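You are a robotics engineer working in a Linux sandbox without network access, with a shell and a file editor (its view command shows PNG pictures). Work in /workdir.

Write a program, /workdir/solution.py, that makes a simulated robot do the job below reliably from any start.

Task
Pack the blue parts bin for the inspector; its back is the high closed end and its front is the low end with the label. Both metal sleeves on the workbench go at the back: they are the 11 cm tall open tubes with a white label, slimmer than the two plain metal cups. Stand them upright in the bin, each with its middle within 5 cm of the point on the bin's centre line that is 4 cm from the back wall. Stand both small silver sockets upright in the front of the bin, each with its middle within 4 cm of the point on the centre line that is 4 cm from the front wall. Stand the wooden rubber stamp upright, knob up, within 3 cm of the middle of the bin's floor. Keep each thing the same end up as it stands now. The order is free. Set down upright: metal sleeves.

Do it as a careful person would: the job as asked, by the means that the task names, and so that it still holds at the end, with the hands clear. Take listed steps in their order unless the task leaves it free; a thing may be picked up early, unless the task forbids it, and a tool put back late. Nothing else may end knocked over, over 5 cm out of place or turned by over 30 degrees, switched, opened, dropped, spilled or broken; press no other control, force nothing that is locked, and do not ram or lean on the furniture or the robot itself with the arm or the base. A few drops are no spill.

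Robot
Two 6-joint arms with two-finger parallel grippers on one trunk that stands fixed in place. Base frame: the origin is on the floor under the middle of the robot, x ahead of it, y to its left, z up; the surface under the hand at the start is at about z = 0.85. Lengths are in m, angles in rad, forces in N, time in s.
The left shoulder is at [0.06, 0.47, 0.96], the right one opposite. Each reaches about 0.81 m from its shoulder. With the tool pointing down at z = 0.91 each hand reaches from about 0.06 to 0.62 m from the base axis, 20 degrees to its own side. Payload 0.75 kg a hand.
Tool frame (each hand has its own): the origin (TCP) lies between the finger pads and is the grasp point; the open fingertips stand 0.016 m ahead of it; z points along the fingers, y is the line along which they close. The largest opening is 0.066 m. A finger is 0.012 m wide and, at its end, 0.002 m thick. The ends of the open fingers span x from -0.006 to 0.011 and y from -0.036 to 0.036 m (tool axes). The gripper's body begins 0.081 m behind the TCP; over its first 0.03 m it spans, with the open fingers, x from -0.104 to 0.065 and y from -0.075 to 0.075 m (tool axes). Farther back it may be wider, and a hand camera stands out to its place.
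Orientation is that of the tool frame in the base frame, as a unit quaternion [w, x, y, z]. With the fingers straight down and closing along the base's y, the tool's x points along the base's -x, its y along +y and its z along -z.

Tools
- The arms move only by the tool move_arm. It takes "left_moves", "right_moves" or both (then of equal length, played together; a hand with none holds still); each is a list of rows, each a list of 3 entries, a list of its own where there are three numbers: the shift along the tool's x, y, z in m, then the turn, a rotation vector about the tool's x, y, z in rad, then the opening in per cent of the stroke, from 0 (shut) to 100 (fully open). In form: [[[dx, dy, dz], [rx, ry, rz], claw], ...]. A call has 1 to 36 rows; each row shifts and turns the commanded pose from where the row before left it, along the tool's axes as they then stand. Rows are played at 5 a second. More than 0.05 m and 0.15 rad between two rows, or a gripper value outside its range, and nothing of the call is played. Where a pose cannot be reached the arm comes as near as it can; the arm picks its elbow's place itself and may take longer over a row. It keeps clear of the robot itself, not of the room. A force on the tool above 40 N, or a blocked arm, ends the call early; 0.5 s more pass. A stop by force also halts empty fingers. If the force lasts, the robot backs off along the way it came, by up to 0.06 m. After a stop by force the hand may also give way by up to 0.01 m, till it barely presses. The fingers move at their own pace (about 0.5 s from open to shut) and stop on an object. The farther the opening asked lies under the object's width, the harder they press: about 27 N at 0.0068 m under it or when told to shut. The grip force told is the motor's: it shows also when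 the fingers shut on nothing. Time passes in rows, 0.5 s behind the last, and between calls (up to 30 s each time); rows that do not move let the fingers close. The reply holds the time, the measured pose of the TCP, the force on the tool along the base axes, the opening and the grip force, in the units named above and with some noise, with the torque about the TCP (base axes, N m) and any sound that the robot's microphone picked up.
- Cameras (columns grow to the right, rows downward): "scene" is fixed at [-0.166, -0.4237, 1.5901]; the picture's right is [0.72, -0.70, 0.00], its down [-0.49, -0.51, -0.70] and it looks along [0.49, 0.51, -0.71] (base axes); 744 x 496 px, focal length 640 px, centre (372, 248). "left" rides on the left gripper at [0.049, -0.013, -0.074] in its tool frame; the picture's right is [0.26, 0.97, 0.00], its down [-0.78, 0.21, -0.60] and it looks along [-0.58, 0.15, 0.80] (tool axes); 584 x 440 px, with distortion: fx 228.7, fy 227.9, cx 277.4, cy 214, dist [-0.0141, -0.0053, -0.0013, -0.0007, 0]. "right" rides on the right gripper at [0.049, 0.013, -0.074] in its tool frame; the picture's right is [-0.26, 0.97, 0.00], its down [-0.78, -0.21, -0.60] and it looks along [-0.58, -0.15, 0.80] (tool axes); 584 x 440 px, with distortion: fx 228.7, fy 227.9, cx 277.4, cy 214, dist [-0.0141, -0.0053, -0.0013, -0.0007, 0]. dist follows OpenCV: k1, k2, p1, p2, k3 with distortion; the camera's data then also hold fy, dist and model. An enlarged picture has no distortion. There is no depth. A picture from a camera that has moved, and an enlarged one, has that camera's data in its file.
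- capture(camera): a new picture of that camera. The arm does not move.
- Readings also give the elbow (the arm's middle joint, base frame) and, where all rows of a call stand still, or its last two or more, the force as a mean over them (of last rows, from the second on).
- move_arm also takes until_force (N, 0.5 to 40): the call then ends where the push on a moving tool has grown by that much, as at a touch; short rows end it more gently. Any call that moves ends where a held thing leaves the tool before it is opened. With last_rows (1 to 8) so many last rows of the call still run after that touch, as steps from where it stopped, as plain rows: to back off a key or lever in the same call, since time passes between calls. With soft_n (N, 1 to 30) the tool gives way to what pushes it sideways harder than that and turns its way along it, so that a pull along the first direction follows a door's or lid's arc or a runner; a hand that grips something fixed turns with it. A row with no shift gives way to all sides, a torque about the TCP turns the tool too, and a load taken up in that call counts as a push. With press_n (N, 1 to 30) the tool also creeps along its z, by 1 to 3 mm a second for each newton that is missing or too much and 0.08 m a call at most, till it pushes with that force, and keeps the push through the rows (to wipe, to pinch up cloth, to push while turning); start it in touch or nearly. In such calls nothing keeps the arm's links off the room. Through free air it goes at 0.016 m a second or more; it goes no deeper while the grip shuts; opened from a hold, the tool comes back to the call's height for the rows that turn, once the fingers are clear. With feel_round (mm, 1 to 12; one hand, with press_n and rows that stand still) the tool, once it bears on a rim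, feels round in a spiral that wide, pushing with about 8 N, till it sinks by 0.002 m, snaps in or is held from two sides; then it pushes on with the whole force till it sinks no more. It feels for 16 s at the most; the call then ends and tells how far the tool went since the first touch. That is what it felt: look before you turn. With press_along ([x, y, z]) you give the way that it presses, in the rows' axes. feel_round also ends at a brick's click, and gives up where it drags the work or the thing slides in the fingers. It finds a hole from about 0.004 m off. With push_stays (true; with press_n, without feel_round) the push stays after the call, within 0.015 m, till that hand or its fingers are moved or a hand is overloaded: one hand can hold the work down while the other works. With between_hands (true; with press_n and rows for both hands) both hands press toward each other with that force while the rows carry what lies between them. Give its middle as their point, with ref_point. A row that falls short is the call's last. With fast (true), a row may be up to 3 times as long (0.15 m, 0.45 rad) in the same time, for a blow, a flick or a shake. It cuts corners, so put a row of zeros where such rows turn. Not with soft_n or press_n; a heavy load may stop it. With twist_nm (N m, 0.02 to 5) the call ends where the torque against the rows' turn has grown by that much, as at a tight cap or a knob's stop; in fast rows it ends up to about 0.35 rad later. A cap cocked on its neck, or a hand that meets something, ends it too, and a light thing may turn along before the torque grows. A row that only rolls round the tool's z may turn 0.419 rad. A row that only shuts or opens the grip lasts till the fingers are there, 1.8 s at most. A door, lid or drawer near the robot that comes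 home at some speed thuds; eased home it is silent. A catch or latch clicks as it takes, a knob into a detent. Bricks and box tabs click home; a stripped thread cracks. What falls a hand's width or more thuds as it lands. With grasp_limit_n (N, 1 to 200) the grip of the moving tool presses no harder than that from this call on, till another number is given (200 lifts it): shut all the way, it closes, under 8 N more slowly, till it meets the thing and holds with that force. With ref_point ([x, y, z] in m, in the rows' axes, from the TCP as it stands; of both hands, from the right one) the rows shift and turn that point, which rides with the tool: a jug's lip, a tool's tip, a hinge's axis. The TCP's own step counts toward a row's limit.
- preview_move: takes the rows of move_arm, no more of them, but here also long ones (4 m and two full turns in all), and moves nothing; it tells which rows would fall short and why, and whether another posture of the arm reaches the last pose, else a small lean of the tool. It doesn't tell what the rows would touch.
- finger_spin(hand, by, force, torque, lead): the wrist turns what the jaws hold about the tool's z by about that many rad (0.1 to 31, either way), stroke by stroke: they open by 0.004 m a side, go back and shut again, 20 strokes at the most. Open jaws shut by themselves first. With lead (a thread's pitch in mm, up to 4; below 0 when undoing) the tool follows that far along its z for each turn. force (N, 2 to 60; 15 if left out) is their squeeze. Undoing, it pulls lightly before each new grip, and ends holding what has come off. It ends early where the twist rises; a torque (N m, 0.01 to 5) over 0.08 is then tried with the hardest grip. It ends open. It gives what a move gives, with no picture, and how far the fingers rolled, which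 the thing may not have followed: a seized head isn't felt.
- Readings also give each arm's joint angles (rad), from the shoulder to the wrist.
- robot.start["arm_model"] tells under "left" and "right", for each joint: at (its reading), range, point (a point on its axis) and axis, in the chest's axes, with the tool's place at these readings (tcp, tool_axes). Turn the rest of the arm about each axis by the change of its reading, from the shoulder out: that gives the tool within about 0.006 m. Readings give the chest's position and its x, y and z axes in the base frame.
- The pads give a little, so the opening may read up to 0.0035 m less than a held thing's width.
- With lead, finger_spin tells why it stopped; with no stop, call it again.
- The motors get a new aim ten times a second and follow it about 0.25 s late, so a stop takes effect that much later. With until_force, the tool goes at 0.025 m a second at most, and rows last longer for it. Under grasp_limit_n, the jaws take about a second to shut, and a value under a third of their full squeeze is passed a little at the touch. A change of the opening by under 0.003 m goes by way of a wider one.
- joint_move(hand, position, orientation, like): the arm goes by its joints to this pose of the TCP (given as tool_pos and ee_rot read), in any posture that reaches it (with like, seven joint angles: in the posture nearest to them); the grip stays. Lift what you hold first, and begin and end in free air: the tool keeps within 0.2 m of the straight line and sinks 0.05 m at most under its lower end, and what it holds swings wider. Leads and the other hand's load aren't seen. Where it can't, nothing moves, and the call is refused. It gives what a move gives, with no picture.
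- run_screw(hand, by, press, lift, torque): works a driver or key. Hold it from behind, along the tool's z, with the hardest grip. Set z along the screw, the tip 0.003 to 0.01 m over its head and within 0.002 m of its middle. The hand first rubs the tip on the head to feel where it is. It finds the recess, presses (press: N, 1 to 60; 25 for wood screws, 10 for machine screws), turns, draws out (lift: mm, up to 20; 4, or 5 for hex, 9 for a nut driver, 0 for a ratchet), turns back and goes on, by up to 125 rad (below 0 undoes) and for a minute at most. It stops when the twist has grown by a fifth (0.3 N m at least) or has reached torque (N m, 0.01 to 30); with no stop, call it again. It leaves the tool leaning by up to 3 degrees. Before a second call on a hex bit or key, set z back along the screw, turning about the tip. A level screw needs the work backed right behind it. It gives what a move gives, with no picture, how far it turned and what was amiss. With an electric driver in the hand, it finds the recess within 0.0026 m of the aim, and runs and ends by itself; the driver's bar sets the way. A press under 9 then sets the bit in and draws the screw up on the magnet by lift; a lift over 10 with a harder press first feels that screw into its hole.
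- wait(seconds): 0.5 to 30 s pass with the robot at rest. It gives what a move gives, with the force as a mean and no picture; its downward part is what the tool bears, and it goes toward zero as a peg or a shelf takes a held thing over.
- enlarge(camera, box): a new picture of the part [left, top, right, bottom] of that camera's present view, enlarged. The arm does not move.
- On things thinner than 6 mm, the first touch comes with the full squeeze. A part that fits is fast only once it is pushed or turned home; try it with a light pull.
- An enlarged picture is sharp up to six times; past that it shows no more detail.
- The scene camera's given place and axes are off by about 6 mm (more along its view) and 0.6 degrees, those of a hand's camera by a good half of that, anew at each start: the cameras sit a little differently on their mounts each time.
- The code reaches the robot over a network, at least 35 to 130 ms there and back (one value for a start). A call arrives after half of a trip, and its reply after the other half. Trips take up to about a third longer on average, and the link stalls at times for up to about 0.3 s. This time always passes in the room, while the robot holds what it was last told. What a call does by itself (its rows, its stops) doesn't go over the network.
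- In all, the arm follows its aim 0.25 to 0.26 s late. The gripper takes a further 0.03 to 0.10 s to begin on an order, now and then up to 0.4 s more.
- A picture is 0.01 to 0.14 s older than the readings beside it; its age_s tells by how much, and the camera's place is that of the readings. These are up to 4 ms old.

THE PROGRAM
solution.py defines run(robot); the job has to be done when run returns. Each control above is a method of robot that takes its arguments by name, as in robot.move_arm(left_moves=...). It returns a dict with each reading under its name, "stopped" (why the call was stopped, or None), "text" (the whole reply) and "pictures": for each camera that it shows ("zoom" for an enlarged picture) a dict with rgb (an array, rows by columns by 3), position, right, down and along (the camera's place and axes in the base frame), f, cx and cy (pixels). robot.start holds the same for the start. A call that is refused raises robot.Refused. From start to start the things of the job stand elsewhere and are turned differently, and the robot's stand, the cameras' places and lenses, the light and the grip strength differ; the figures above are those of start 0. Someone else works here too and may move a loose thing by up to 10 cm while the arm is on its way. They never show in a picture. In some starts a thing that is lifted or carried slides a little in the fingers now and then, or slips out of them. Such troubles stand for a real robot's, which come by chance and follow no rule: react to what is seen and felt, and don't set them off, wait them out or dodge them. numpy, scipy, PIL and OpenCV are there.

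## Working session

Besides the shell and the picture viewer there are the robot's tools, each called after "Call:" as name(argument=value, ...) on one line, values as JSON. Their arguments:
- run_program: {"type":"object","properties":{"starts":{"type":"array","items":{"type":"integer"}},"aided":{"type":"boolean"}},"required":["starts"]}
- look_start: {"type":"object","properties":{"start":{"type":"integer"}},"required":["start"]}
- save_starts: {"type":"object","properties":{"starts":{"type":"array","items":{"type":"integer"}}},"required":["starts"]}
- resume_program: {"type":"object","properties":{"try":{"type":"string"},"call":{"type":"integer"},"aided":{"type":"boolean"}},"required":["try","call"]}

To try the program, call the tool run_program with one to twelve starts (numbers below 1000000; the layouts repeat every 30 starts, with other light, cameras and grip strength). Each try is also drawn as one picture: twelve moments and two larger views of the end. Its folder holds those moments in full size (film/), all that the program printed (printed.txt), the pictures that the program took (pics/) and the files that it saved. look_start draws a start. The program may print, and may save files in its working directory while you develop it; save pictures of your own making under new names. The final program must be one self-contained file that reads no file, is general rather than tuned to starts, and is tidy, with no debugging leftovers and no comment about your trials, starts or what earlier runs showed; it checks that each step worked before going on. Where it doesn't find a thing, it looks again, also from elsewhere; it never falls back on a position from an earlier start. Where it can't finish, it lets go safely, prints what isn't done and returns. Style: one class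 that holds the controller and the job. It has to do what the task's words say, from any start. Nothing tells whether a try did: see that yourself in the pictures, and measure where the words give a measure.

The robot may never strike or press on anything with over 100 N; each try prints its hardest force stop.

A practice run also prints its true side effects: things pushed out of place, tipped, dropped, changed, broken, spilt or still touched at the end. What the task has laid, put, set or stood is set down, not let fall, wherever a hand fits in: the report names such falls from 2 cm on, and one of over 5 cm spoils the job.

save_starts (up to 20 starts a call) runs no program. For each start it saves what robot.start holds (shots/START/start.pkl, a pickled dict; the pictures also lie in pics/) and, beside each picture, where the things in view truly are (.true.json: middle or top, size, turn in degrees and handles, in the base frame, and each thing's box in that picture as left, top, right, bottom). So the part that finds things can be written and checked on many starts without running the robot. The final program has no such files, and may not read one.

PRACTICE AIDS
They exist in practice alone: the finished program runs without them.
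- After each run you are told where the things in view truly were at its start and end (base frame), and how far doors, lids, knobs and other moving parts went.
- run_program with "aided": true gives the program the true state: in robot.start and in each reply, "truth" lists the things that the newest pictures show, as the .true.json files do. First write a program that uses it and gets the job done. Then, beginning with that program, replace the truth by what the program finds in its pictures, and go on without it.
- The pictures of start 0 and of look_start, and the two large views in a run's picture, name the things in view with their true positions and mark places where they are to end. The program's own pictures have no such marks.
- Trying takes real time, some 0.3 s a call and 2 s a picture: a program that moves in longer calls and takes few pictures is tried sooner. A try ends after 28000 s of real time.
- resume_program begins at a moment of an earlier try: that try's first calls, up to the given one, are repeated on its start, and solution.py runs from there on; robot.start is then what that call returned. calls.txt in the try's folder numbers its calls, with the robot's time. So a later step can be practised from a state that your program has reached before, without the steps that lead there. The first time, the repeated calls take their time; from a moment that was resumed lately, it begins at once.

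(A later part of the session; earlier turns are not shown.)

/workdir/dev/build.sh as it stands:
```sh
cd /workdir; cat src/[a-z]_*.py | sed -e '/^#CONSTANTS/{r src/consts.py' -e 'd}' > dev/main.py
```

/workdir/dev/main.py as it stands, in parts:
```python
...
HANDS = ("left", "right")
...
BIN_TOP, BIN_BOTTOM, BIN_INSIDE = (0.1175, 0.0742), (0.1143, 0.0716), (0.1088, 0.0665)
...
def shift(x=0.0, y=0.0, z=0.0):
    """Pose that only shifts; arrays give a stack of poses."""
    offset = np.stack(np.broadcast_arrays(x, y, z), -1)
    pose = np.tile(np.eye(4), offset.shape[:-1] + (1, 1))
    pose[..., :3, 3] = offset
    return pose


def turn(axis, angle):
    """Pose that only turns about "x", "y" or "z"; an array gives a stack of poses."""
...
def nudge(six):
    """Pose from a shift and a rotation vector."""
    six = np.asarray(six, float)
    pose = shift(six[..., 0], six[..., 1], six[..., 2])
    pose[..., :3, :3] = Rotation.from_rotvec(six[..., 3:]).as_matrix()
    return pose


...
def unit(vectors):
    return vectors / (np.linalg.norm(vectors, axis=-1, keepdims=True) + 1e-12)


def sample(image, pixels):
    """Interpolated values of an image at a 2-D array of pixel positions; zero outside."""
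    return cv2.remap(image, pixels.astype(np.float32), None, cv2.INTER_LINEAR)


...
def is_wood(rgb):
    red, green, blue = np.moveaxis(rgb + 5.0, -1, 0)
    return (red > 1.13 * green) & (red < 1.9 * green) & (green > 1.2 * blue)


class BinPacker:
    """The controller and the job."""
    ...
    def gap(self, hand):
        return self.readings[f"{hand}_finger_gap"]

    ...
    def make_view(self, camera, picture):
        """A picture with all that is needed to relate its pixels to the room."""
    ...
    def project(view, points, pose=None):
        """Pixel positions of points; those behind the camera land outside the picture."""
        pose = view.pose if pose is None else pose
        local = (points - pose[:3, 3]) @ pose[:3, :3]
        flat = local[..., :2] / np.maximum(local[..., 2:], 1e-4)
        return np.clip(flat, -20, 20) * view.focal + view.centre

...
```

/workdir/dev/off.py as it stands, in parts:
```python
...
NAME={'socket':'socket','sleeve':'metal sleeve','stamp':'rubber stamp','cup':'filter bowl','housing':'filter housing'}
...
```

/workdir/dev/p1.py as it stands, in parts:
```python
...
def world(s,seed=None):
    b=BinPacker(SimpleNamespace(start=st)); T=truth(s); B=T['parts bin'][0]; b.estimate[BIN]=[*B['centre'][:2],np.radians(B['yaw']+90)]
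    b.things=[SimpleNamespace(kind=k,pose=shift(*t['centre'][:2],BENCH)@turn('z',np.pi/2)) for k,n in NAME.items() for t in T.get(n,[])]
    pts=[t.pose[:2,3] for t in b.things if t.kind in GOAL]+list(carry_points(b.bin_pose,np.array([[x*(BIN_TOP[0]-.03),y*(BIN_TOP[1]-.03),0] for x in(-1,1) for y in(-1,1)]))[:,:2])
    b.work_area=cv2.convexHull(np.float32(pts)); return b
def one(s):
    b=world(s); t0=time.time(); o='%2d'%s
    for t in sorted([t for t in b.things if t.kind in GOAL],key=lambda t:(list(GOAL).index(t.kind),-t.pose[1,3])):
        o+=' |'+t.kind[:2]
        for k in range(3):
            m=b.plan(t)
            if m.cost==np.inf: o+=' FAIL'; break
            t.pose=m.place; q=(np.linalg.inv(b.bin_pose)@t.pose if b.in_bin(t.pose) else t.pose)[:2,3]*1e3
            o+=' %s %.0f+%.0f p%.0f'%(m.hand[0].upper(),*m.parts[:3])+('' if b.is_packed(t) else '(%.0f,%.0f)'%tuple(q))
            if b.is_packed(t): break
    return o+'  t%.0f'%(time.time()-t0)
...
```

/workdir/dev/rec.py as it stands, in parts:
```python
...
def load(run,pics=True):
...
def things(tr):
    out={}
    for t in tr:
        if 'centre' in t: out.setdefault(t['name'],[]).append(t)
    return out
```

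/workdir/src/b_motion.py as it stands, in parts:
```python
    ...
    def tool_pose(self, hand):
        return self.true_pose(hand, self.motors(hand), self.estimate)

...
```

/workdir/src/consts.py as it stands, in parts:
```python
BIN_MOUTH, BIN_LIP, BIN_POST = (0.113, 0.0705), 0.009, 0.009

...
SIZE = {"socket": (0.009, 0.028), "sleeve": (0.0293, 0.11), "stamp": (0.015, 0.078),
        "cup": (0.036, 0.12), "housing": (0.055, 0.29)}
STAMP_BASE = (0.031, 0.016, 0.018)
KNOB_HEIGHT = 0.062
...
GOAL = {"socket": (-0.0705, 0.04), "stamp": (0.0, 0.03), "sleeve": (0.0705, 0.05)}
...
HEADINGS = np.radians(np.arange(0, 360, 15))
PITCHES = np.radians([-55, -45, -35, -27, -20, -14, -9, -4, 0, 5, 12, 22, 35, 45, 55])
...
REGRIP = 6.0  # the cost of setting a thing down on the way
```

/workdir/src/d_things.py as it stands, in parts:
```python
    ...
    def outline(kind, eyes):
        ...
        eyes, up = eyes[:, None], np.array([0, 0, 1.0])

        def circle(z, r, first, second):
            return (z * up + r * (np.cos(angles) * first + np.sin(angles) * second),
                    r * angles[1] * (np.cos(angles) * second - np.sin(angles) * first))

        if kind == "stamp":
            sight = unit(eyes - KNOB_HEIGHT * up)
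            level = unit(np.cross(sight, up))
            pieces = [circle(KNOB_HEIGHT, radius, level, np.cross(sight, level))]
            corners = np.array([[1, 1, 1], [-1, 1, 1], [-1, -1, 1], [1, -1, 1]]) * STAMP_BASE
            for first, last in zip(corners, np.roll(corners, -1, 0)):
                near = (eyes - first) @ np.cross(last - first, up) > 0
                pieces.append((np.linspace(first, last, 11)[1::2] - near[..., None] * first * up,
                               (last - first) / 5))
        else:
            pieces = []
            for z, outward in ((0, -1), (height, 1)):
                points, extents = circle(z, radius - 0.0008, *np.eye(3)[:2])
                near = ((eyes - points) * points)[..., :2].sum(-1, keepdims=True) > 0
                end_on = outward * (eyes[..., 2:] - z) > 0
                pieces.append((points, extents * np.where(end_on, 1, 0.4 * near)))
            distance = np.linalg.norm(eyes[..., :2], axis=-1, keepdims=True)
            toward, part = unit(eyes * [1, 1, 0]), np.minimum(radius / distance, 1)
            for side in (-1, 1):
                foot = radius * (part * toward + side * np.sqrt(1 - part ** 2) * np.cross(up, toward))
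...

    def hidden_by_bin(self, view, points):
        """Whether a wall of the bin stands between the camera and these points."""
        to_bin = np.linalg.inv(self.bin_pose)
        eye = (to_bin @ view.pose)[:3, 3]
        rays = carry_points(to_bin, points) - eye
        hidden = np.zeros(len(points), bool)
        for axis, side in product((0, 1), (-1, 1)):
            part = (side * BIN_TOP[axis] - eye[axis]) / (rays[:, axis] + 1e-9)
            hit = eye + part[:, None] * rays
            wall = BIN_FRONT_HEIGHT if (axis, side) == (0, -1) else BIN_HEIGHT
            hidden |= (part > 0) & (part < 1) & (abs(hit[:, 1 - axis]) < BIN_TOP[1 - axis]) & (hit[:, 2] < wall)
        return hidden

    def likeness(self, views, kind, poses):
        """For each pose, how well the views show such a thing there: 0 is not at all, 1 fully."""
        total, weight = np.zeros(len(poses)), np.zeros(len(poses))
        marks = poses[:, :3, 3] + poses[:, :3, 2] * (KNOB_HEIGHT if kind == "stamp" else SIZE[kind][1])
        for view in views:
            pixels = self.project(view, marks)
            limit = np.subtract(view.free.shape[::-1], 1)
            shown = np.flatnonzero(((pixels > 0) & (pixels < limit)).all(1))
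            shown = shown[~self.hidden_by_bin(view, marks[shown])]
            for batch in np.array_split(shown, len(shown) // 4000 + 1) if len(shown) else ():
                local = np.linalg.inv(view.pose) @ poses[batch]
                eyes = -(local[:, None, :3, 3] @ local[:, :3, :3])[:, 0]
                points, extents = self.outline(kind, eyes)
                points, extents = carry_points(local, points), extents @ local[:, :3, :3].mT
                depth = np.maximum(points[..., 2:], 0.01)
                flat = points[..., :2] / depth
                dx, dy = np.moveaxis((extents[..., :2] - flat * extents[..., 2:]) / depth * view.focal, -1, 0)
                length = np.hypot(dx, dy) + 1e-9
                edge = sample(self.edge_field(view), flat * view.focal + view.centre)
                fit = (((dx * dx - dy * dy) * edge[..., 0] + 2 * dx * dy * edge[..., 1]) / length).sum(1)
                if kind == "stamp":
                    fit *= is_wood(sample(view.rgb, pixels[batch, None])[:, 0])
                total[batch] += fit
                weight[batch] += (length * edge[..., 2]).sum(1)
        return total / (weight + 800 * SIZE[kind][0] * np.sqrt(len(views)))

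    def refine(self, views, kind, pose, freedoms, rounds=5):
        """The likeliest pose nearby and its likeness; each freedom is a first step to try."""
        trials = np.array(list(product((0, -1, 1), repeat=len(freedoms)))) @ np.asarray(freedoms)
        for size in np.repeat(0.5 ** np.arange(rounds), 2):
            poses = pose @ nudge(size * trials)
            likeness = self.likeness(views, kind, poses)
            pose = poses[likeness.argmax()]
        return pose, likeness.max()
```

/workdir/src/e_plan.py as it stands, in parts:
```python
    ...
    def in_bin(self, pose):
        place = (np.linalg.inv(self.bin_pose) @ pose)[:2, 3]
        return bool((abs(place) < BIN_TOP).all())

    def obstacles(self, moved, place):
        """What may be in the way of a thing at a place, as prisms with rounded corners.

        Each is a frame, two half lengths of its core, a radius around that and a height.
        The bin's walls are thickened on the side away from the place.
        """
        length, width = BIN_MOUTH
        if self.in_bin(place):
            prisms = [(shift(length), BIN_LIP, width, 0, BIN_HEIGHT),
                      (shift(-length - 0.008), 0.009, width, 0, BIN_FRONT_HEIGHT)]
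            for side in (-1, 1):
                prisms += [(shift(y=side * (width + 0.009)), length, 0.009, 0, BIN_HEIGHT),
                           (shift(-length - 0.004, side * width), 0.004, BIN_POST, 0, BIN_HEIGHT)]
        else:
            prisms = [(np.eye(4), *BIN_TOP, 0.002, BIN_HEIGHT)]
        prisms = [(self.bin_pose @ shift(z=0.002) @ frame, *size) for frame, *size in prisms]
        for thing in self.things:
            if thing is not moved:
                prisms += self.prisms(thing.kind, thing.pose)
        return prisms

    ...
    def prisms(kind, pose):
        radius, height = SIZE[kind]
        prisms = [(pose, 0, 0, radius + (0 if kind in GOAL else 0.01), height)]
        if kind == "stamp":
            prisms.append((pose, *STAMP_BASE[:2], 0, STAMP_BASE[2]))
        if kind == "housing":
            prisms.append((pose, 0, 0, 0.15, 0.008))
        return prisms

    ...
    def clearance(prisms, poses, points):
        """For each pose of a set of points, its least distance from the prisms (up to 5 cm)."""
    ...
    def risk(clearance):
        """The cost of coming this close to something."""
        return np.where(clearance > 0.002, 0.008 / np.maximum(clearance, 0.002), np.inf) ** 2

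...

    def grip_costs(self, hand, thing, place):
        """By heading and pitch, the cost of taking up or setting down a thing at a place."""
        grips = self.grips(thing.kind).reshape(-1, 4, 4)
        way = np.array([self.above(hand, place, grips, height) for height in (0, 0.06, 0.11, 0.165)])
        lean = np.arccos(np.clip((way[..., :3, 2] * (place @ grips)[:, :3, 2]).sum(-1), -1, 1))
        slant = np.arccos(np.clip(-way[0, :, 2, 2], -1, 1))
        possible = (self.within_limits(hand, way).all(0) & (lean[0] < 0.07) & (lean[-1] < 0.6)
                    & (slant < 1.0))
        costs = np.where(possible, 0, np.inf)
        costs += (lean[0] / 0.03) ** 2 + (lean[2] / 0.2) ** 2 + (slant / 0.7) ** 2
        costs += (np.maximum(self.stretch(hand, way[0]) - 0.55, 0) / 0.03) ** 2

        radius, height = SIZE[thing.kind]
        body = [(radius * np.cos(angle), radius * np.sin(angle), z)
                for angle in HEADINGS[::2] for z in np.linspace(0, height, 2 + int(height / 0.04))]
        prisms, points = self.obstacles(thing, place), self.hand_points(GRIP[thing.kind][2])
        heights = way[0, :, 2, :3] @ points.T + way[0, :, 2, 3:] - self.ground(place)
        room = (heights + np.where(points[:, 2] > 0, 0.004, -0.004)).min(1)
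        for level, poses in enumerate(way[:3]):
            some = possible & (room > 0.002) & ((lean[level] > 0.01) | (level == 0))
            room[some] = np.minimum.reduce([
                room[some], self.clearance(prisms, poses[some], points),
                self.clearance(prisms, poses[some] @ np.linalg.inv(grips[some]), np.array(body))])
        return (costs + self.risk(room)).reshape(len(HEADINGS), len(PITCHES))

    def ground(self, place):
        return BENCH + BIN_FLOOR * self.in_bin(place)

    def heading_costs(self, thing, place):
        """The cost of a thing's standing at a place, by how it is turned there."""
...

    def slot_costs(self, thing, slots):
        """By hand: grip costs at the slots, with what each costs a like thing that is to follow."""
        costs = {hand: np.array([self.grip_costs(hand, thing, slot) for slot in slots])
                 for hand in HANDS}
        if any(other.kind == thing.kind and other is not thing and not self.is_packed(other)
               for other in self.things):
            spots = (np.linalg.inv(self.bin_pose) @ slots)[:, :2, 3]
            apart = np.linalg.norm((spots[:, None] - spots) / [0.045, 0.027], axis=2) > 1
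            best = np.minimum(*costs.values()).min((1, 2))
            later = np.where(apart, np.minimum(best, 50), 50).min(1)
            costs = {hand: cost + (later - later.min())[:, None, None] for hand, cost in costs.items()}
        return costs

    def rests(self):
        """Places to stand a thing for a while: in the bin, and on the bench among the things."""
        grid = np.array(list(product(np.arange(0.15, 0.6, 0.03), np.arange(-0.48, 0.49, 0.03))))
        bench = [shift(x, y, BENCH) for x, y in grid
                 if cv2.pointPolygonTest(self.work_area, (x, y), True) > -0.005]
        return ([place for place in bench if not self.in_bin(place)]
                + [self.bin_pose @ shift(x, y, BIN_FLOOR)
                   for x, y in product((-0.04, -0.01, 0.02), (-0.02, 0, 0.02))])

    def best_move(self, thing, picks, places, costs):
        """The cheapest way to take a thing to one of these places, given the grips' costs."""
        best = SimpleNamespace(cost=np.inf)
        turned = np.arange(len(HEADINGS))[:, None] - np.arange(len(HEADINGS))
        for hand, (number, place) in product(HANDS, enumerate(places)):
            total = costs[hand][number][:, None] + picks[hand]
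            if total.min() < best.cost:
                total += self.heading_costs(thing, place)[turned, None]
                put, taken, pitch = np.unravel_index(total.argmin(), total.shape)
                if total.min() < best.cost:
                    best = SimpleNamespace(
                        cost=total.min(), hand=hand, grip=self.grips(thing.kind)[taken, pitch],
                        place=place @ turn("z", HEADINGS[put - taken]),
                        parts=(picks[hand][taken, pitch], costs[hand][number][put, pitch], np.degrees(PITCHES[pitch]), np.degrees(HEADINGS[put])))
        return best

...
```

```bash
cd /workdir && python - <<'E'
s=open('src/e_plan.py').read()
s=s.replace('''        place = (np.linalg.inv(self.bin_pose) @ pose)[:2, 3]
        return bool((abs(place) < BIN_TOP).all())''','''        return (abs((np.linalg.inv(self.bin_pose) @ pose)[..., :2, 3]) < BIN_TOP).all(-1)''')
s=s.replace("(pose, 0, 0, 0.15, 0.008)","(pose, 0, 0, 0.125, 0.008)")
s=s.replace("            if thing is not moved:\n","            if thing is not moved and thing.found:\n")
s=s.replace('''    def grip_costs(self, hand, thing, place):
        """By heading and pitch, the cost of taking up or setting down a thing at a place."""
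        grips = self.grips(thing.kind).reshape(-1, 4, 4)
''','''    def grip_costs(self, hand, thing, place, grips):
        """By heading and pitch, the cost of taking up or setting down a thing at a place."""
        grips = grips.reshape(-1, 4, 4)
''')
s=s.replace('''            room[some] = np.minimum.reduce([
                room[some], self.clearance(prisms, poses[some], points),
                self.clearance(prisms, poses[some] @ np.linalg.inv(grips[some]), np.array(body))])
        return (costs + self.risk(room)).reshape(len(HEADINGS), len(PITCHES))''','''            around = self.clearance(prisms, poses[some] @ np.linalg.inv(grips[some]), np.array(body))
            if place is thing.pose:
                around += 0.004 if level else 1
            room[some] = np.minimum.reduce(
                [room[some], around, self.clearance(prisms, poses[some], points)])
        return (costs + self.risk(room)).reshape(len(HEADINGS), -1)

    def costs_at(self, thing, places, grips):
        """Grip costs by hand, place, heading and pitch."""
        return np.array([[self.grip_costs(hand, thing, place, grips) for place in places]
                         for hand in HANDS])''')
s=s[:s.index("    def slot_costs")]+'''    def slot_costs(self, thing, slots, grips):
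        """Grip costs at the slots, with what each slot costs a like thing that is to follow."""
        costs = self.costs_at(thing, slots, grips)
        spots = (np.linalg.inv(self.bin_pose) @ slots)[:, :2, 3]
        centre, allowed = GOAL[thing.kind]
        costs += (np.hypot(spots[:, 0] - centre, spots[:, 1])[:, None, None] / allowed) ** 4
        if any(other.kind == thing.kind and other is not thing and not self.is_packed(other)
               for other in self.things):
            apart = np.linalg.norm((spots[:, None] - spots) / [0.045, 0.027], axis=2) > 1
            later = np.where(apart, np.minimum(costs.min((0, 2, 3)), 50), 50).min(1)
            costs += (later - later.min())[:, None, None]
        return costs

'''+s[s.index("    def rests"):s.index("    def best_move")]+'''    def best_move(self, thing, grips, picks, places, costs):
        """The cheapest way to take a thing to one of these places, given the grips' costs."""
        best = SimpleNamespace(cost=np.inf)
        turned = np.arange(len(HEADINGS))[:, None] - np.arange(len(HEADINGS))
        for (arm, hand), (number, place) in product(enumerate(HANDS), enumerate(places)):
            total = costs[arm, number, :, None] + picks[arm]
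            if total.min() < best.cost:
                total += self.heading_costs(thing, place)[turned, None]
            if total.min() < best.cost:
                put, taken, pitch = np.unravel_index(total.argmin(), total.shape)
                best = SimpleNamespace(cost=total.min(), hand=hand, grip=grips[taken, pitch],
                                       place=place @ turn("z", HEADINGS[put - taken]))
        return best

    def plan(self, thing, held=None):
        """A thing's next move: into its slot, or to a rest from which that is easier.

        With `held`, a move under way, its hand and grip are the only ones to begin with.
        """
        grips = self.grips(thing.kind)
        if held:
            grips = np.concatenate([grips, turn("z", HEADINGS[:, None]) @ held.grip], 1)
            picks = np.full((len(HANDS), *grips.shape[:2]), np.inf)
            picks[HANDS.index(held.hand), 0, -1] = 0
        else:
            picks = self.costs_at(thing, [thing.pose], grips)[:, 0]
        slots = self.slots(thing.kind)
        at_slots = self.slot_costs(thing, slots, grips)
        direct = self.best_move(thing, grips, picks, slots, at_slots)
        if direct.cost < picks.min() + at_slots.min() + REGRIP:
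            return direct
        rests = self.rests()
        at_rests = self.costs_at(thing, rests, grips)
        once_held = np.minimum(at_slots.min((1, 2), keepdims=True), 1000 if held else np.inf)
        for _ in range(2):
            by_rests = at_rests + REGRIP + (at_rests + once_held).min((0, 2, 3), keepdims=True)
            once_held = np.minimum(once_held, by_rests.min((1, 2), keepdims=True))
        relay = self.best_move(thing, grips, picks, rests, by_rests)
        return min(direct, relay, key=lambda move: move.cost)

    def is_packed(self, thing):
        place = np.linalg.inv(self.bin_pose) @ thing.pose
        centre, allowed = GOAL[thing.kind]
        return (thing.found and place[2, 2] > 0.99
                and np.hypot(place[0, 3] - centre, place[1, 3]) < allowed - 0.002)
'''
open('src/e_plan.py','w').write(s)

s=open('src/d_things.py').read()
a=s.index("            corners = np.array([[1, 1, 1]"); b=s.index("        else:\n            pieces = []")
s=s[:a]+'''            halves = np.diag(STAMP_BASE) * [1, 1, 0.5]
            for axis, first, second in product(range(3), (-1, 1), (-1, 1)):
                faces = np.array([first * halves[axis - 1], second * halves[axis - 2]])
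                middle = halves[2] + faces.sum(0)
                on_outline = ((eyes - middle) @ faces.T).prod(-1, keepdims=True) < 0
                parts = np.linspace(-1, 1, 9 - 2 * axis)[1::2, None]
                pieces.append((middle + parts * halves[axis],
                               on_outline * 1.2 * halves[axis] / len(parts)))
'''+s[b:]
s=s.replace("level = unit(np.cross(sight, up))","level = unit(np.cross(sight, up + 0.001))")
s=s.replace('''    def hidden_by_bin(self, view, points):
        """Whether a wall of the bin stands between the camera and these points."""''','''    def hidden(self, view, kind, points):
        """Whether the bin or a thing of another kind stands between the camera and the points."""''')
s=s.replace('''        return hidden
''','''        rays = points - view.pose[:3, 3]
        ranges = np.linalg.norm(rays, axis=1, keepdims=True)
        for thing in self.things:
            if thing.found and thing.kind != kind:
                radius, height = SIZE[thing.kind]
                balls = (thing.pose[:3, 3] - view.pose[:3, 3]
                         + np.outer(np.linspace(0.15, 0.85, 4) * height, thing.pose[:3, 2]))
                along = rays @ balls.T / ranges
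                hidden |= ((along < ranges) & ((balls ** 2).sum(1) - along ** 2 < radius ** 2)).any(1)
        return hidden
''')
s=s.replace('''        marks = poses[:, :3, 3] + poses[:, :3, 2] * (KNOB_HEIGHT if kind == "stamp" else SIZE[kind][1])
        for view in views:
            pixels = self.project(view, marks)
            limit = np.subtract(view.free.shape[::-1], 1)
            shown = np.flatnonzero(((pixels > 0) & (pixels < limit)).all(1))
            shown = shown[~self.hidden_by_bin(view, marks[shown])]
''','''        heads = poses[:, :3, 3] + poses[:, :3, 2] * 0.8 * SIZE[kind][1]
        colours = np.array([self.colours_at(view, heads) for view in views])
        fitting = is_wood(colours) if kind == "stamp" else np.ones(colours.shape[:2], bool)
        for view, colour, fits in zip(views, colours, fitting):
            shown = np.flatnonzero(colour.any(1) & fitting.any(0))
            shown = shown[~self.hidden(view, kind, heads[shown])]
''').replace('''                if kind == "stamp":
                    fit *= is_wood(sample(view.rgb, pixels[batch, None])[:, 0])
                total[batch] += fit
''','''                total[batch] += fit * fits[batch]
''').replace('''    def likeness(self''','''    def colours_at(self, view, points):
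        """What a view shows at these points; black where they lie outside it."""
        pixels = self.project(view, points).round().astype(int)
        inside = np.clip(pixels, 0, np.subtract(view.free.shape[::-1], 1))
        return view.rgb[inside[:, 1], inside[:, 0]] * (inside == pixels).all(1, keepdims=True)

    def likeness(self''')
s=s[:s.index("    def refine")]+'''    def refine(self, views, kind, pose, axes, steps):
        """The likeliest pose nearby and its likeness.

        `steps` are the first shifts and turns to try along and about the frame `axes`.
        """
        trials = np.array(list(product(*[(0, -step, step) if step else (0,) for step in steps])))
        for size in np.repeat(0.5 ** np.arange(5), 2):
            poses = axes @ nudge(size * trials) @ np.linalg.inv(axes) @ pose
            likeness = self.likeness(views, kind, poses)
            pose = poses[likeness.argmax()]
        return pose, likeness.max()

    @staticmethod
    def postures(kind, fallen):
        """The ways that a thing can stand, or lie, with its middle over the origin."""
        radius, height = SIZE[kind]
        if not fallen:
            return turn("z", HEADINGS[:12 if kind == "stamp" else 1])
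        flat = turn("x", np.pi / 2) @ shift(z=-height / 2)
        if kind == "stamp":
            propped = shift(z=0.024) @ turn("y", 1.83) @ shift(z=-height / 2)
            return np.concatenate([turn("z", HEADINGS) @ pose
                                   for pose in (shift(z=STAMP_BASE[1]) @ flat, propped)])
        return turn("z", np.arange(0, np.pi, 0.26 if kind == "socket" else 0.13)) @ shift(z=radius) @ flat

    def search(self, views, kind, centre, reach, fallen=False):
        """The likeliest places of such things near a point: likeness and pose, the best first."""
        radius, height = SIZE[kind]
        step = 0.003 if kind == "socket" else 0.006
        x, y = np.meshgrid(*[np.arange(max(low, middle - reach), min(high, middle + reach), step)
                             for (low, high), middle in zip(BENCH_AREA, centre)])
        places = shift(x.ravel(), y.ravel())
        places[:, 2, 3] = self.ground(places)
        postures = self.postures(kind, fallen)
        scores = np.array([self.likeness(views, kind, places @ posture) for posture in postures])
        sightings = []
        for _ in range(6 if len(places) else 0):
            posture, place = np.unravel_index(scores.argmax(), scores.shape)
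            steps = [step / 2, step / 2, 0, 0, 0, 0.08 * (len(postures) > 1)]
            pose, likeness = self.refine(
                views, kind, places[place] @ postures[posture], places[place], steps)
            sightings.append((likeness, pose))
            scores[:, np.linalg.norm((places - places[place])[:, :2, 3], axis=1) < 1.7 * radius] = -1
        return sorted(sightings, key=lambda sighting: -sighting[0])
'''
open('src/d_things.py','w').write(s)
s=open('src/consts.py').read()
s=s.replace("BIN_MOUTH,","BENCH_AREA = ((0.16, 0.78), (-0.68, 0.68))  # what is searched, in x and y\nBIN_MOUTH,",1)
open('src/consts.py','w').write(s)
s=open('dev/p1.py').read()
s=s.replace("SimpleNamespace(kind=k,","SimpleNamespace(found=True,kind=k,").replace("' %s %.0f+%.0f p%.0f'%(m.hand[0].upper(),*m.parts[:3])","' %s %.0f p%.0f'%(m.hand[0].upper(),m.cost,np.degrees(np.arcsin(m.grip[2,0])))")
open('dev/p1.py','w').write(s)
E
sh dev/build.sh; python dev/p1.py 3 7 17 18 27 29
cat > dev/t11.py <<'E'
from off import *
# single-view search and in-hand fit on the physics runs
for run in sorted(glob.glob('runs/008_*'))+['runs/009_start37']:
    s=run.split('start')[-1]; L=load(run); b=BinPacker(SimpleNamespace(start=L[0][2])); b.estimate,b.doubt,_=pickle.load(open(f'runs/007_start{s}/cal.pkl','rb')); o=[];o2=[]
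    for i,(n,kw,r) in enumerate(L):
        if 'time' in r: b.readings=r
        if n!='capture': continue
        h=kw['camera']; v=b.make_view(h,r['pictures'][h]); t=b.tool_pose(h); T=things(r['truth']); g=b.gap(h)
        kind,c=min([(k,c) for k in GOAL for c in T.get(NAME[k],[])],key=lambda kc:np.linalg.norm(kc[1]['centre'][:2]-t[:2,3]))
        if g>.065:
            S={k:b.search([v],k,t[:2,3],.13) for k in GOAL}; tr=lambda k,p:min([np.linalg.norm(c['centre'][:2]-p[:2,3]) for c in T.get(NAME[k],[])]+[1])<.015
            o.append('%s %.2f/'%(kind[:2],max([l for l,p in S[kind] if tr(kind,p)]+[0]))+','.join('%.0f'%(100*max(l for l,p in S[k] if not tr(k,p))) for k in GOAL))
    print(s,' '.join(o))
E
time python dev/t11.py
```

```text
 3 |so L 8 p-9(300,60) R 2 p-9 |so R 1 p-4 |st R 4 p22 |sl R 4 p-27 |sl R 2 p0  t3
 7 |so L 13 p-14(20,-20) R 1 p-4 |so R 1 p-9 |st L 2 p-14 |sl L 2 p0 |sl R 2 p22  t2
17 |so R 12 p45(360,-300) R 2 p-9 |so R 1 p-9 |st R 11 p55(360,-330) R 1 p0 |sl L 9 p-20 |sl R 2 p22  t3
18 |so L 19 p12(20,-0) R 1 p0 |so R 1 p-9 |st L 4 p22 |sl L 4 p35 |sl R 2 p12  t3
27 |so R 9 p35(390,-300) R 1 p-4 |so R 1 p-9 |st L 9 p-9(300,60) R 4 p22 |sl L 6 p35 |sl R 2 p0  t3
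29 |so L 3 p-14 |so R 1 p5 |st L 1 p5 |sl L 2 p0 |sl R 2 p0  t1
33 so 0.78/29,0,51 so 0.71/37,31,69 so 0.81/33,39,57 so 0.78/52,21,74 sl 0.82/32,27,39 sl 0.84/38,22,50 sl 0.86/40,28,64 sl 0.72/39,28,55 sl 0.72/37,0,35 sl 0.81/36,0,57 st 0.59/49,22,33 st 0.56/46,17,51 st 0.62/44,33,44 st 0.63/43,27,64
34 so 0.66/35,0,42 so 0.77/29,17,66 so 0.79/25,23,53 so 0.84/36,30,56 sl 0.75/37,26,41 sl 0.80/36,26,57 sl 0.71/38,30,66 sl 0.00/37,29,57 sl 0.00/41,0,43 sl 0.00/32,0,63 st 0.64/32,22,43 st 0.65/32,14,43 st 0.65/36,25,36 st 0.65/35,30,48
48 so 0.62/36,0,58 so 0.81/61,19,59 so 0.77/44,29,64 so 0.85/44,19,59 sl 0.83/40,33,47 sl 0.78/41,34,56 sl 0.83/35,32,65 sl 0.73/37,34,54 sl 0.78/34,30,47 sl 0.79/40,34,59 st 0.56/54,22,42 st 0.66/51,13,49 st 0.72/48,30,43 st 0.64/50,28,51
51 so 0.65/36,0,49 so 0.75/49,0,50 so 0.81/41,15,52 so 0.83/48,0,50 sl 0.81/30,42,33 sl 0.82/37,43,39 sl 0.80/31,31,63 sl 0.77/34,28,53 sl 0.77/54,32,44 sl 0.84/44,29,54 st 0.65/37,14,37 st 0.67/34,23,31 st 0.66/38,24,39 st 0.74/38,31,52
37 sl 0.83/41,0,34 sl 0.72/35,0,54 sl 0.82/40,0,41 sl 0.74/37,0,46 sl 0.77/35,0,49 sl 0.78/39,6,51 sl 0.83/41,0,34 sl 0.72/60,0,52 sl 0.82/41,0,34 sl 0.74/30,21,55 sl 0.80/37,0,45 sl 0.76/44,0,46 sl 0.62/41,0,38 sl 0.76/48,0,44 sl 0.76/33,0,47 sl 0.72/49,0,47
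real	0m13.797s
user	0m13.981s
sys	0m0.369s
```

```bash
cd /workdir && ls -la . src dev runs | head -120 && cat dev/build.sh && cat src/a_head.py && cat src/consts.py
```

```text
.:
total 36
drwxr-xr-x  8 agent agent 4096 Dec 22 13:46 .
drwxr-xr-x 22 root  root  4096 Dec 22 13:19 ..
drwxr-xr-x  3 agent agent 4096 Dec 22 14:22 dev
drwxr-xr-x  2 agent agent 4096 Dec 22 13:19 pics
drwxr-xr-x 31 agent agent 4096 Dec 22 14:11 runs
drwxr-xr-x 32 agent agent 4096 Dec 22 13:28 shots
-rw-r--r--  1 agent agent   67 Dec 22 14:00 solution.py
drwxr-xr-x  2 agent agent 4096 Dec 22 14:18 src
drwxr-xr-x  3 agent agent 4096 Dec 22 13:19 start0

dev:
total 3140
drwxr-xr-x 3 agent agent   4096 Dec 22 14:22 .
drwxr-xr-x 8 agent agent   4096 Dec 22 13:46 ..
-rw-r--r-- 1 agent agent   4454 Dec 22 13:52 X.pkl
drwxr-xr-x 2 agent agent   4096 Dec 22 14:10 __pycache__
-rw-r--r-- 1 agent agent 534758 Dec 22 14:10 a.jpg
-rw-r--r-- 1 agent agent 239736 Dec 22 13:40 b.jpg
-rw-r--r-- 1 agent agent   3130 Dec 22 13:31 base.py
-rw-r--r-- 1 agent agent   5439 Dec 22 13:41 binfit.py
-rw-r--r-- 1 agent agent     95 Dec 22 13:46 build.sh
-rw-r--r-- 1 agent agent   1673 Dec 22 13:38 cam.py
-rw-r--r-- 1 agent agent   3211 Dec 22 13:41 jfit.py
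-rw-r--r-- 1 agent agent    960 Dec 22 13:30 lay.py
-rw-r--r-- 1 agent agent 442274 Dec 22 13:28 m0.jpg
-rw-r--r-- 1 agent agent 493113 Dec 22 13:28 m1.jpg
-rw-r--r-- 1 agent agent 401443 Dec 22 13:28 m2.jpg
-rw-r--r-- 1 agent agent 457044 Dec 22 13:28 m3.jpg
-rw-r--r-- 1 agent agent 456213 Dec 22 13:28 m4.jpg
-rw-r--r-- 1 agent agent  52297 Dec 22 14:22 main.py
-rw-r--r-- 1 agent agent    593 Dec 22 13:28 mont.py
-rw-r--r-- 1 agent agent   1819 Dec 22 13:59 off.py
-rw-r--r-- 1 agent agent   1405 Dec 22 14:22 p1.py
-rw-r--r-- 1 agent agent   3054 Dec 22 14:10 phys.py
-rw-r--r-- 1 agent agent   1602 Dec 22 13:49 rec.py
-rw-r--r-- 1 agent agent    834 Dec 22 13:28 summ.py
-rw-r--r-- 1 agent agent    951 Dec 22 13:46 t1.py
-rw-r--r-- 1 agent agent   1208 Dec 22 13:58 t10.py
-rw-r--r-- 1 agent agent   1025 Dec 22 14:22 t11.py
-rw-r--r-- 1 agent agent   1044 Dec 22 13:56 t2.py
-rw-r--r-- 1 agent agent    551 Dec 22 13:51 t3.py
-rw-r--r-- 1 agent agent    156 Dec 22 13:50 t4.py
-rw-r--r-- 1 agent agent    896 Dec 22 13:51 t5.py
-rw-r--r-- 1 agent agent   3724 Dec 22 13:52 t6.py
-rw-r--r-- 1 agent agent   3728 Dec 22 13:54 t7.py
-rw-r--r-- 1 agent agent   1676 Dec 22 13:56 t8.py
-rw-r--r-- 1 agent agent    544 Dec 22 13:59 t9.py
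-rw-r--r-- 1 agent agent    730 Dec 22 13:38 v1.py

runs:
total 124
drwxr-xr-x 31 agent agent 4096 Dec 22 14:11 .
drwxr-xr-x  8 agent agent 4096 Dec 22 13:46 ..
drwxr-xr-x  4 agent agent 4096 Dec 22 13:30 003_start0
drwxr-xr-x  4 agent agent 4096 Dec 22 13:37 004_start0
drwxr-xr-x  4 agent agent 4096 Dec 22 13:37 004_start5
drwxr-xr-x  4 agent agent 4096 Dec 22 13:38 004_start7
drwxr-xr-x  4 agent agent 4096 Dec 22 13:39 005_start1
drwxr-xr-x  4 agent agent 4096 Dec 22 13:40 005_start22
drwxr-xr-x  4 agent agent 4096 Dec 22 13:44 006_start3
drwxr-xr-x  4 agent agent 4096 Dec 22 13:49 007_start30
drwxr-xr-x  4 agent agent 4096 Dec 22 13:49 007_start33
drwxr-xr-x  4 agent agent 4096 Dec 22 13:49 007_start34
drwxr-xr-x  4 agent agent 4096 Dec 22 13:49 007_start36
drwxr-xr-x  4 agent agent 4096 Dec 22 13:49 007_start37
drwxr-xr-x  4 agent agent 4096 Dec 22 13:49 007_start41
drwxr-xr-x  4 agent agent 4096 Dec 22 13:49 007_start47
drwxr-xr-x  4 agent agent 4096 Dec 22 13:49 007_start48
drwxr-xr-x  4 agent agent 4096 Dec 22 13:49 007_start51
drwxr-xr-x  4 agent agent 4096 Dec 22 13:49 007_start54
drwxr-xr-x  4 agent agent 4096 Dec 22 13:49 007_start56
drwxr-xr-x  4 agent agent 4096 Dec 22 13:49 007_start59
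drwxr-xr-x  4 agent agent 4096 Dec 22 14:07 008_start33
drwxr-xr-x  4 agent agent 4096 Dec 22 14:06 008_start34
drwxr-xr-x  4 agent agent 4096 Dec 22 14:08 008_start48
drwxr-xr-x  4 agent agent 4096 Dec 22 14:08 008_start51
drwxr-xr-x  4 agent agent 4096 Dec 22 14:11 009_start34
drwxr-xr-x  4 agent agent 4096 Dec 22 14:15 009_start36
drwxr-xr-x  4 agent agent 4096 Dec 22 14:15 009_start37
drwxr-xr-x  4 agent agent 4096 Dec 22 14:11 009_start47
drwxr-xr-x  4 agent agent 4096 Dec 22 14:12 009_start51
drwxr-xr-x  4 agent agent 4096 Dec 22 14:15 009_start59

src:
total 84
drwxr-xr-x 2 agent agent  4096 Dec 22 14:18 .
drwxr-xr-x 8 agent agent  4096 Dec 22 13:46 ..
-rw-r--r-- 1 agent agent  4209 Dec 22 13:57 a_head.py
-rw-r--r-- 1 agent agent  8319 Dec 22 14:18 b_motion.py
-rw-r--r-- 1 agent agent 16416 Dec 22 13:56 c_pictures.py
-rw-r--r-- 1 agent agent  2140 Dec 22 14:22 consts.py
-rw-r--r-- 1 agent agent  8893 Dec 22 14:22 d_things.py
-rw-r--r-- 1 agent agent 11175 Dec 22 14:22 e_plan.py
-rw-r--r-- 1 agent agent  1111 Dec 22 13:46 g_job.py
-rw-r--r-- 1 agent agent    45 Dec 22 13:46 z_tail.py
cd /workdir; cat src/[a-z]_*.py | sed -e '/^#CONSTANTS/{r src/consts.py' -e 'd}' > dev/main.py
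"""Pack the blue parts bin: sleeves at the back, sockets in front, stamp in the middle.

Poses are 4 x 4 matrices in the base frame. The bin's own frame has its origin on the
bench under the bin's middle, x toward its back wall and z up.
"""
from itertools import product
from types import SimpleNamespace

import cv2
import numpy as np
from scipy.spatial.transform import Rotation

# The robot.
HANDS = ("left", "right")
SIDE = {"left": 1.0, "right": -1.0}
SHOULDER = {hand: np.array([0.06, 0.47 * SIDE[hand], 0.96]) for hand in HANDS}
UPPER_ARM, FOREARM, WRIST_TO_TCP = 0.3059, 0.3, 0.1997
STROKE = 0.066
TOOL_DOWN = np.diag([-1.0, 1.0, -1.0, 1.0])
WRIST_TO_TOOL = np.array([[0, 0, 1, WRIST_TO_TCP], [0, 1, 0, 0], [-1, 0, 0, 0], [0, 0, 0, 1.0]])
DEAD_BAND = np.array([0.004, 0.010, 0.011, 0.004, 0.005, 0.005])  # half widths, rad

# What the calibration estimates, as parts of one vector, and how well it is known at first.
OFFSETS = {"left": slice(0, 6), "right": slice(6, 12)}
STAND = {"left": slice(12, 18), "right": slice(18, 24)}
MOUNT = {"left": slice(24, 30), "right": slice(30, 36), "scene": slice(36, 42)}
BIN = slice(42, 45)
FIRST_DOUBT = np.array([0.02, 0.007, 0.008, 0.04, 0.035, 0.05] * 2
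                       + [0.004, 0.003, 0.002, 0.005, 0.005, 0.001] * 2
                       + [0.003, 0.003, 0.006, 0.005, 0.005, 0.005] * 2
                       + [0.005, 0.005, 0.01, 0.01, 0.01, 0.01] + [0.05, 0.05, 0.3])
VIEW_SLACK = np.array([0.0007] * 3 + [0.0025] * 3)

# The bench and the bin. Lengths and widths are halves.
BENCH = 0.85
BIN_HEIGHT, BIN_FRONT_HEIGHT, BIN_FLOOR = 0.123, 0.0645, 0.004
BIN_TOP, BIN_BOTTOM, BIN_INSIDE = (0.1175, 0.0742), (0.1143, 0.0716), (0.1088, 0.0665)
#CONSTANTS


def shift(x=0.0, y=0.0, z=0.0):
    """Pose that only shifts; arrays give a stack of poses."""
    offset = np.stack(np.broadcast_arrays(x, y, z), -1)
    pose = np.tile(np.eye(4), offset.shape[:-1] + (1, 1))
    pose[..., :3, 3] = offset
    return pose


def turn(axis, angle):
    """Pose that only turns about "x", "y" or "z"; an array gives a stack of poses."""
    i, j = {"x": (1, 2), "y": (2, 0), "z": (0, 1)}[axis]
    pose = np.tile(np.eye(4), np.shape(angle) + (1, 1))
    pose[..., i, i] = pose[..., j, j] = np.cos(angle)
    pose[..., j, i] = np.sin(angle)
    pose[..., i, j] = -np.sin(angle)
    return pose


def nudge(six):
    """Pose from a shift and a rotation vector."""
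    six = np.asarray(six, float)
    pose = shift(six[..., 0], six[..., 1], six[..., 2])
    pose[..., :3, :3] = Rotation.from_rotvec(six[..., 3:]).as_matrix()
    return pose


def step_between(first, second):
    """Shift and rotation vector from one pose to another, in the first one's axes."""
    change = np.linalg.inv(first) @ second
    return np.r_[change[:3, 3], Rotation.from_matrix(change[:3, :3]).as_rotvec()]


def carry_points(pose, points):
    """Points given in a pose's axes, in the outer frame."""
    return points @ np.swapaxes(pose[..., :3, :3], -1, -2) + pose[..., None, :3, 3]


def unit(vectors):
    return vectors / (np.linalg.norm(vectors, axis=-1, keepdims=True) + 1e-12)


def sample(image, pixels):
    """Interpolated values of an image at a 2-D array of pixel positions; zero outside."""
    return cv2.remap(image, pixels.astype(np.float32), None, cv2.INTER_LINEAR)


def blueness(rgb):
    return (rgb[..., 2] - rgb[..., 0]) / (rgb[..., 2] + rgb[..., 0] + 20.0)


def is_wood(rgb):
    red, green, blue = np.moveaxis(rgb + 5.0, -1, 0)
    return (red > 1.13 * green) & (red < 1.9 * green) & (green > 1.2 * blue)


class BinPacker:
    """The controller and the job."""

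    def __init__(self, robot):
        self.robot = robot
        self.readings = robot.start
        self.aim = {hand: self.read_pose(hand) for hand in HANDS}
        self.opening = {hand: 100.0 for hand in HANDS}
        self.last_way = {hand: np.zeros(6) for hand in HANDS}
        self.told_mount = {
            hand: np.linalg.inv(self.aim[hand]) @ self.told_pose(robot.start["pictures"][hand])
            for hand in HANDS}
        self.estimate = np.zeros(len(FIRST_DOUBT))
        self.doubt = np.diag(FIRST_DOUBT ** 2)
        self.shape = self.bin_shape()
        self.things = []
BENCH_AREA = ((0.16, 0.78), (-0.68, 0.68))  # what is searched, in x and y
BIN_MOUTH, BIN_LIP, BIN_POST = (0.113, 0.0705), 0.009, 0.009

# The gripper, in tool axes. A finger's sections: z, its x range, its y range beyond the gap.
FINGER = ((0.0165, (-0.003, 0.01), (-0.001, 0.003)),
          (-0.025, (-0.017, 0.018), (0.002, 0.021)),
          (-0.05, (-0.03, 0.028), (0.005, 0.027)),
          (-0.069, (-0.02, 0.02), (0.005, 0.027)))
# The corners of an open finger's silhouette in the hand camera.
FINGER_CORNERS = np.array([[-0.0158, 0.0364, -0.025], [-0.0014, 0.0325, 0.0162],
                           [0.0089, 0.0326, 0.0162], [0.0163, 0.0535, -0.025]])
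PAD_X = 0.0037
# The body's parts: a half width along y, and a profile in x and z.
BODY = ((0.075, ((-0.038, -0.095), (-0.02, -0.069), (0.02, -0.069), (0.03, -0.095))),
        (0.022, ((-0.042, -0.085), (-0.043, -0.113), (-0.06, -0.113), (-0.106, -0.094),
                 (-0.118, -0.115), (-0.08, -0.14))),
        (0.026, ((0.044, -0.072), (0.056, -0.069), (0.066, -0.08), (0.064, -0.11))),
        (0.04, ((-0.045, -0.14), (-0.04, -0.24))),
        (0.04, ((0.035, -0.12), (0.04, -0.24))))

# The things: radius and height. A thing's frame has its origin in its foot and z along it.
SIZE = {"socket": (0.009, 0.028), "sleeve": (0.0293, 0.11), "stamp": (0.015, 0.078),
        "cup": (0.036, 0.12), "housing": (0.055, 0.29)}
STAMP_BASE = (0.031, 0.016, 0.018)
KNOB_HEIGHT = 0.062

# Where they are to stand: a point on the bin's centre line and the distance allowed from it.
GOAL = {"socket": (-0.0705, 0.04), "stamp": (0.0, 0.03), "sleeve": (0.0705, 0.05)}
SLEEVE_SLOTS = ((0.047, 0.034), (0.047, -0.034))

# How they are held: the height on the thing, that point's z in the tool, the gap around it.
GRIP = {"socket": (0.021, 0.0105, 0.033), "stamp": (0.061, 0.006, 0.048),
        "sleeve": (0.096, 0.006, STROKE)}
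HEADINGS = np.radians(np.arange(0, 360, 15))
PITCHES = np.radians([-55, -45, -35, -27, -20, -14, -9, -4, 0, 5, 12, 22, 35, 45, 55])
CARRY = BENCH + 0.165  # the height of a carried thing's foot
REGRIP = 6.0  # the cost of setting a thing down on the way
```

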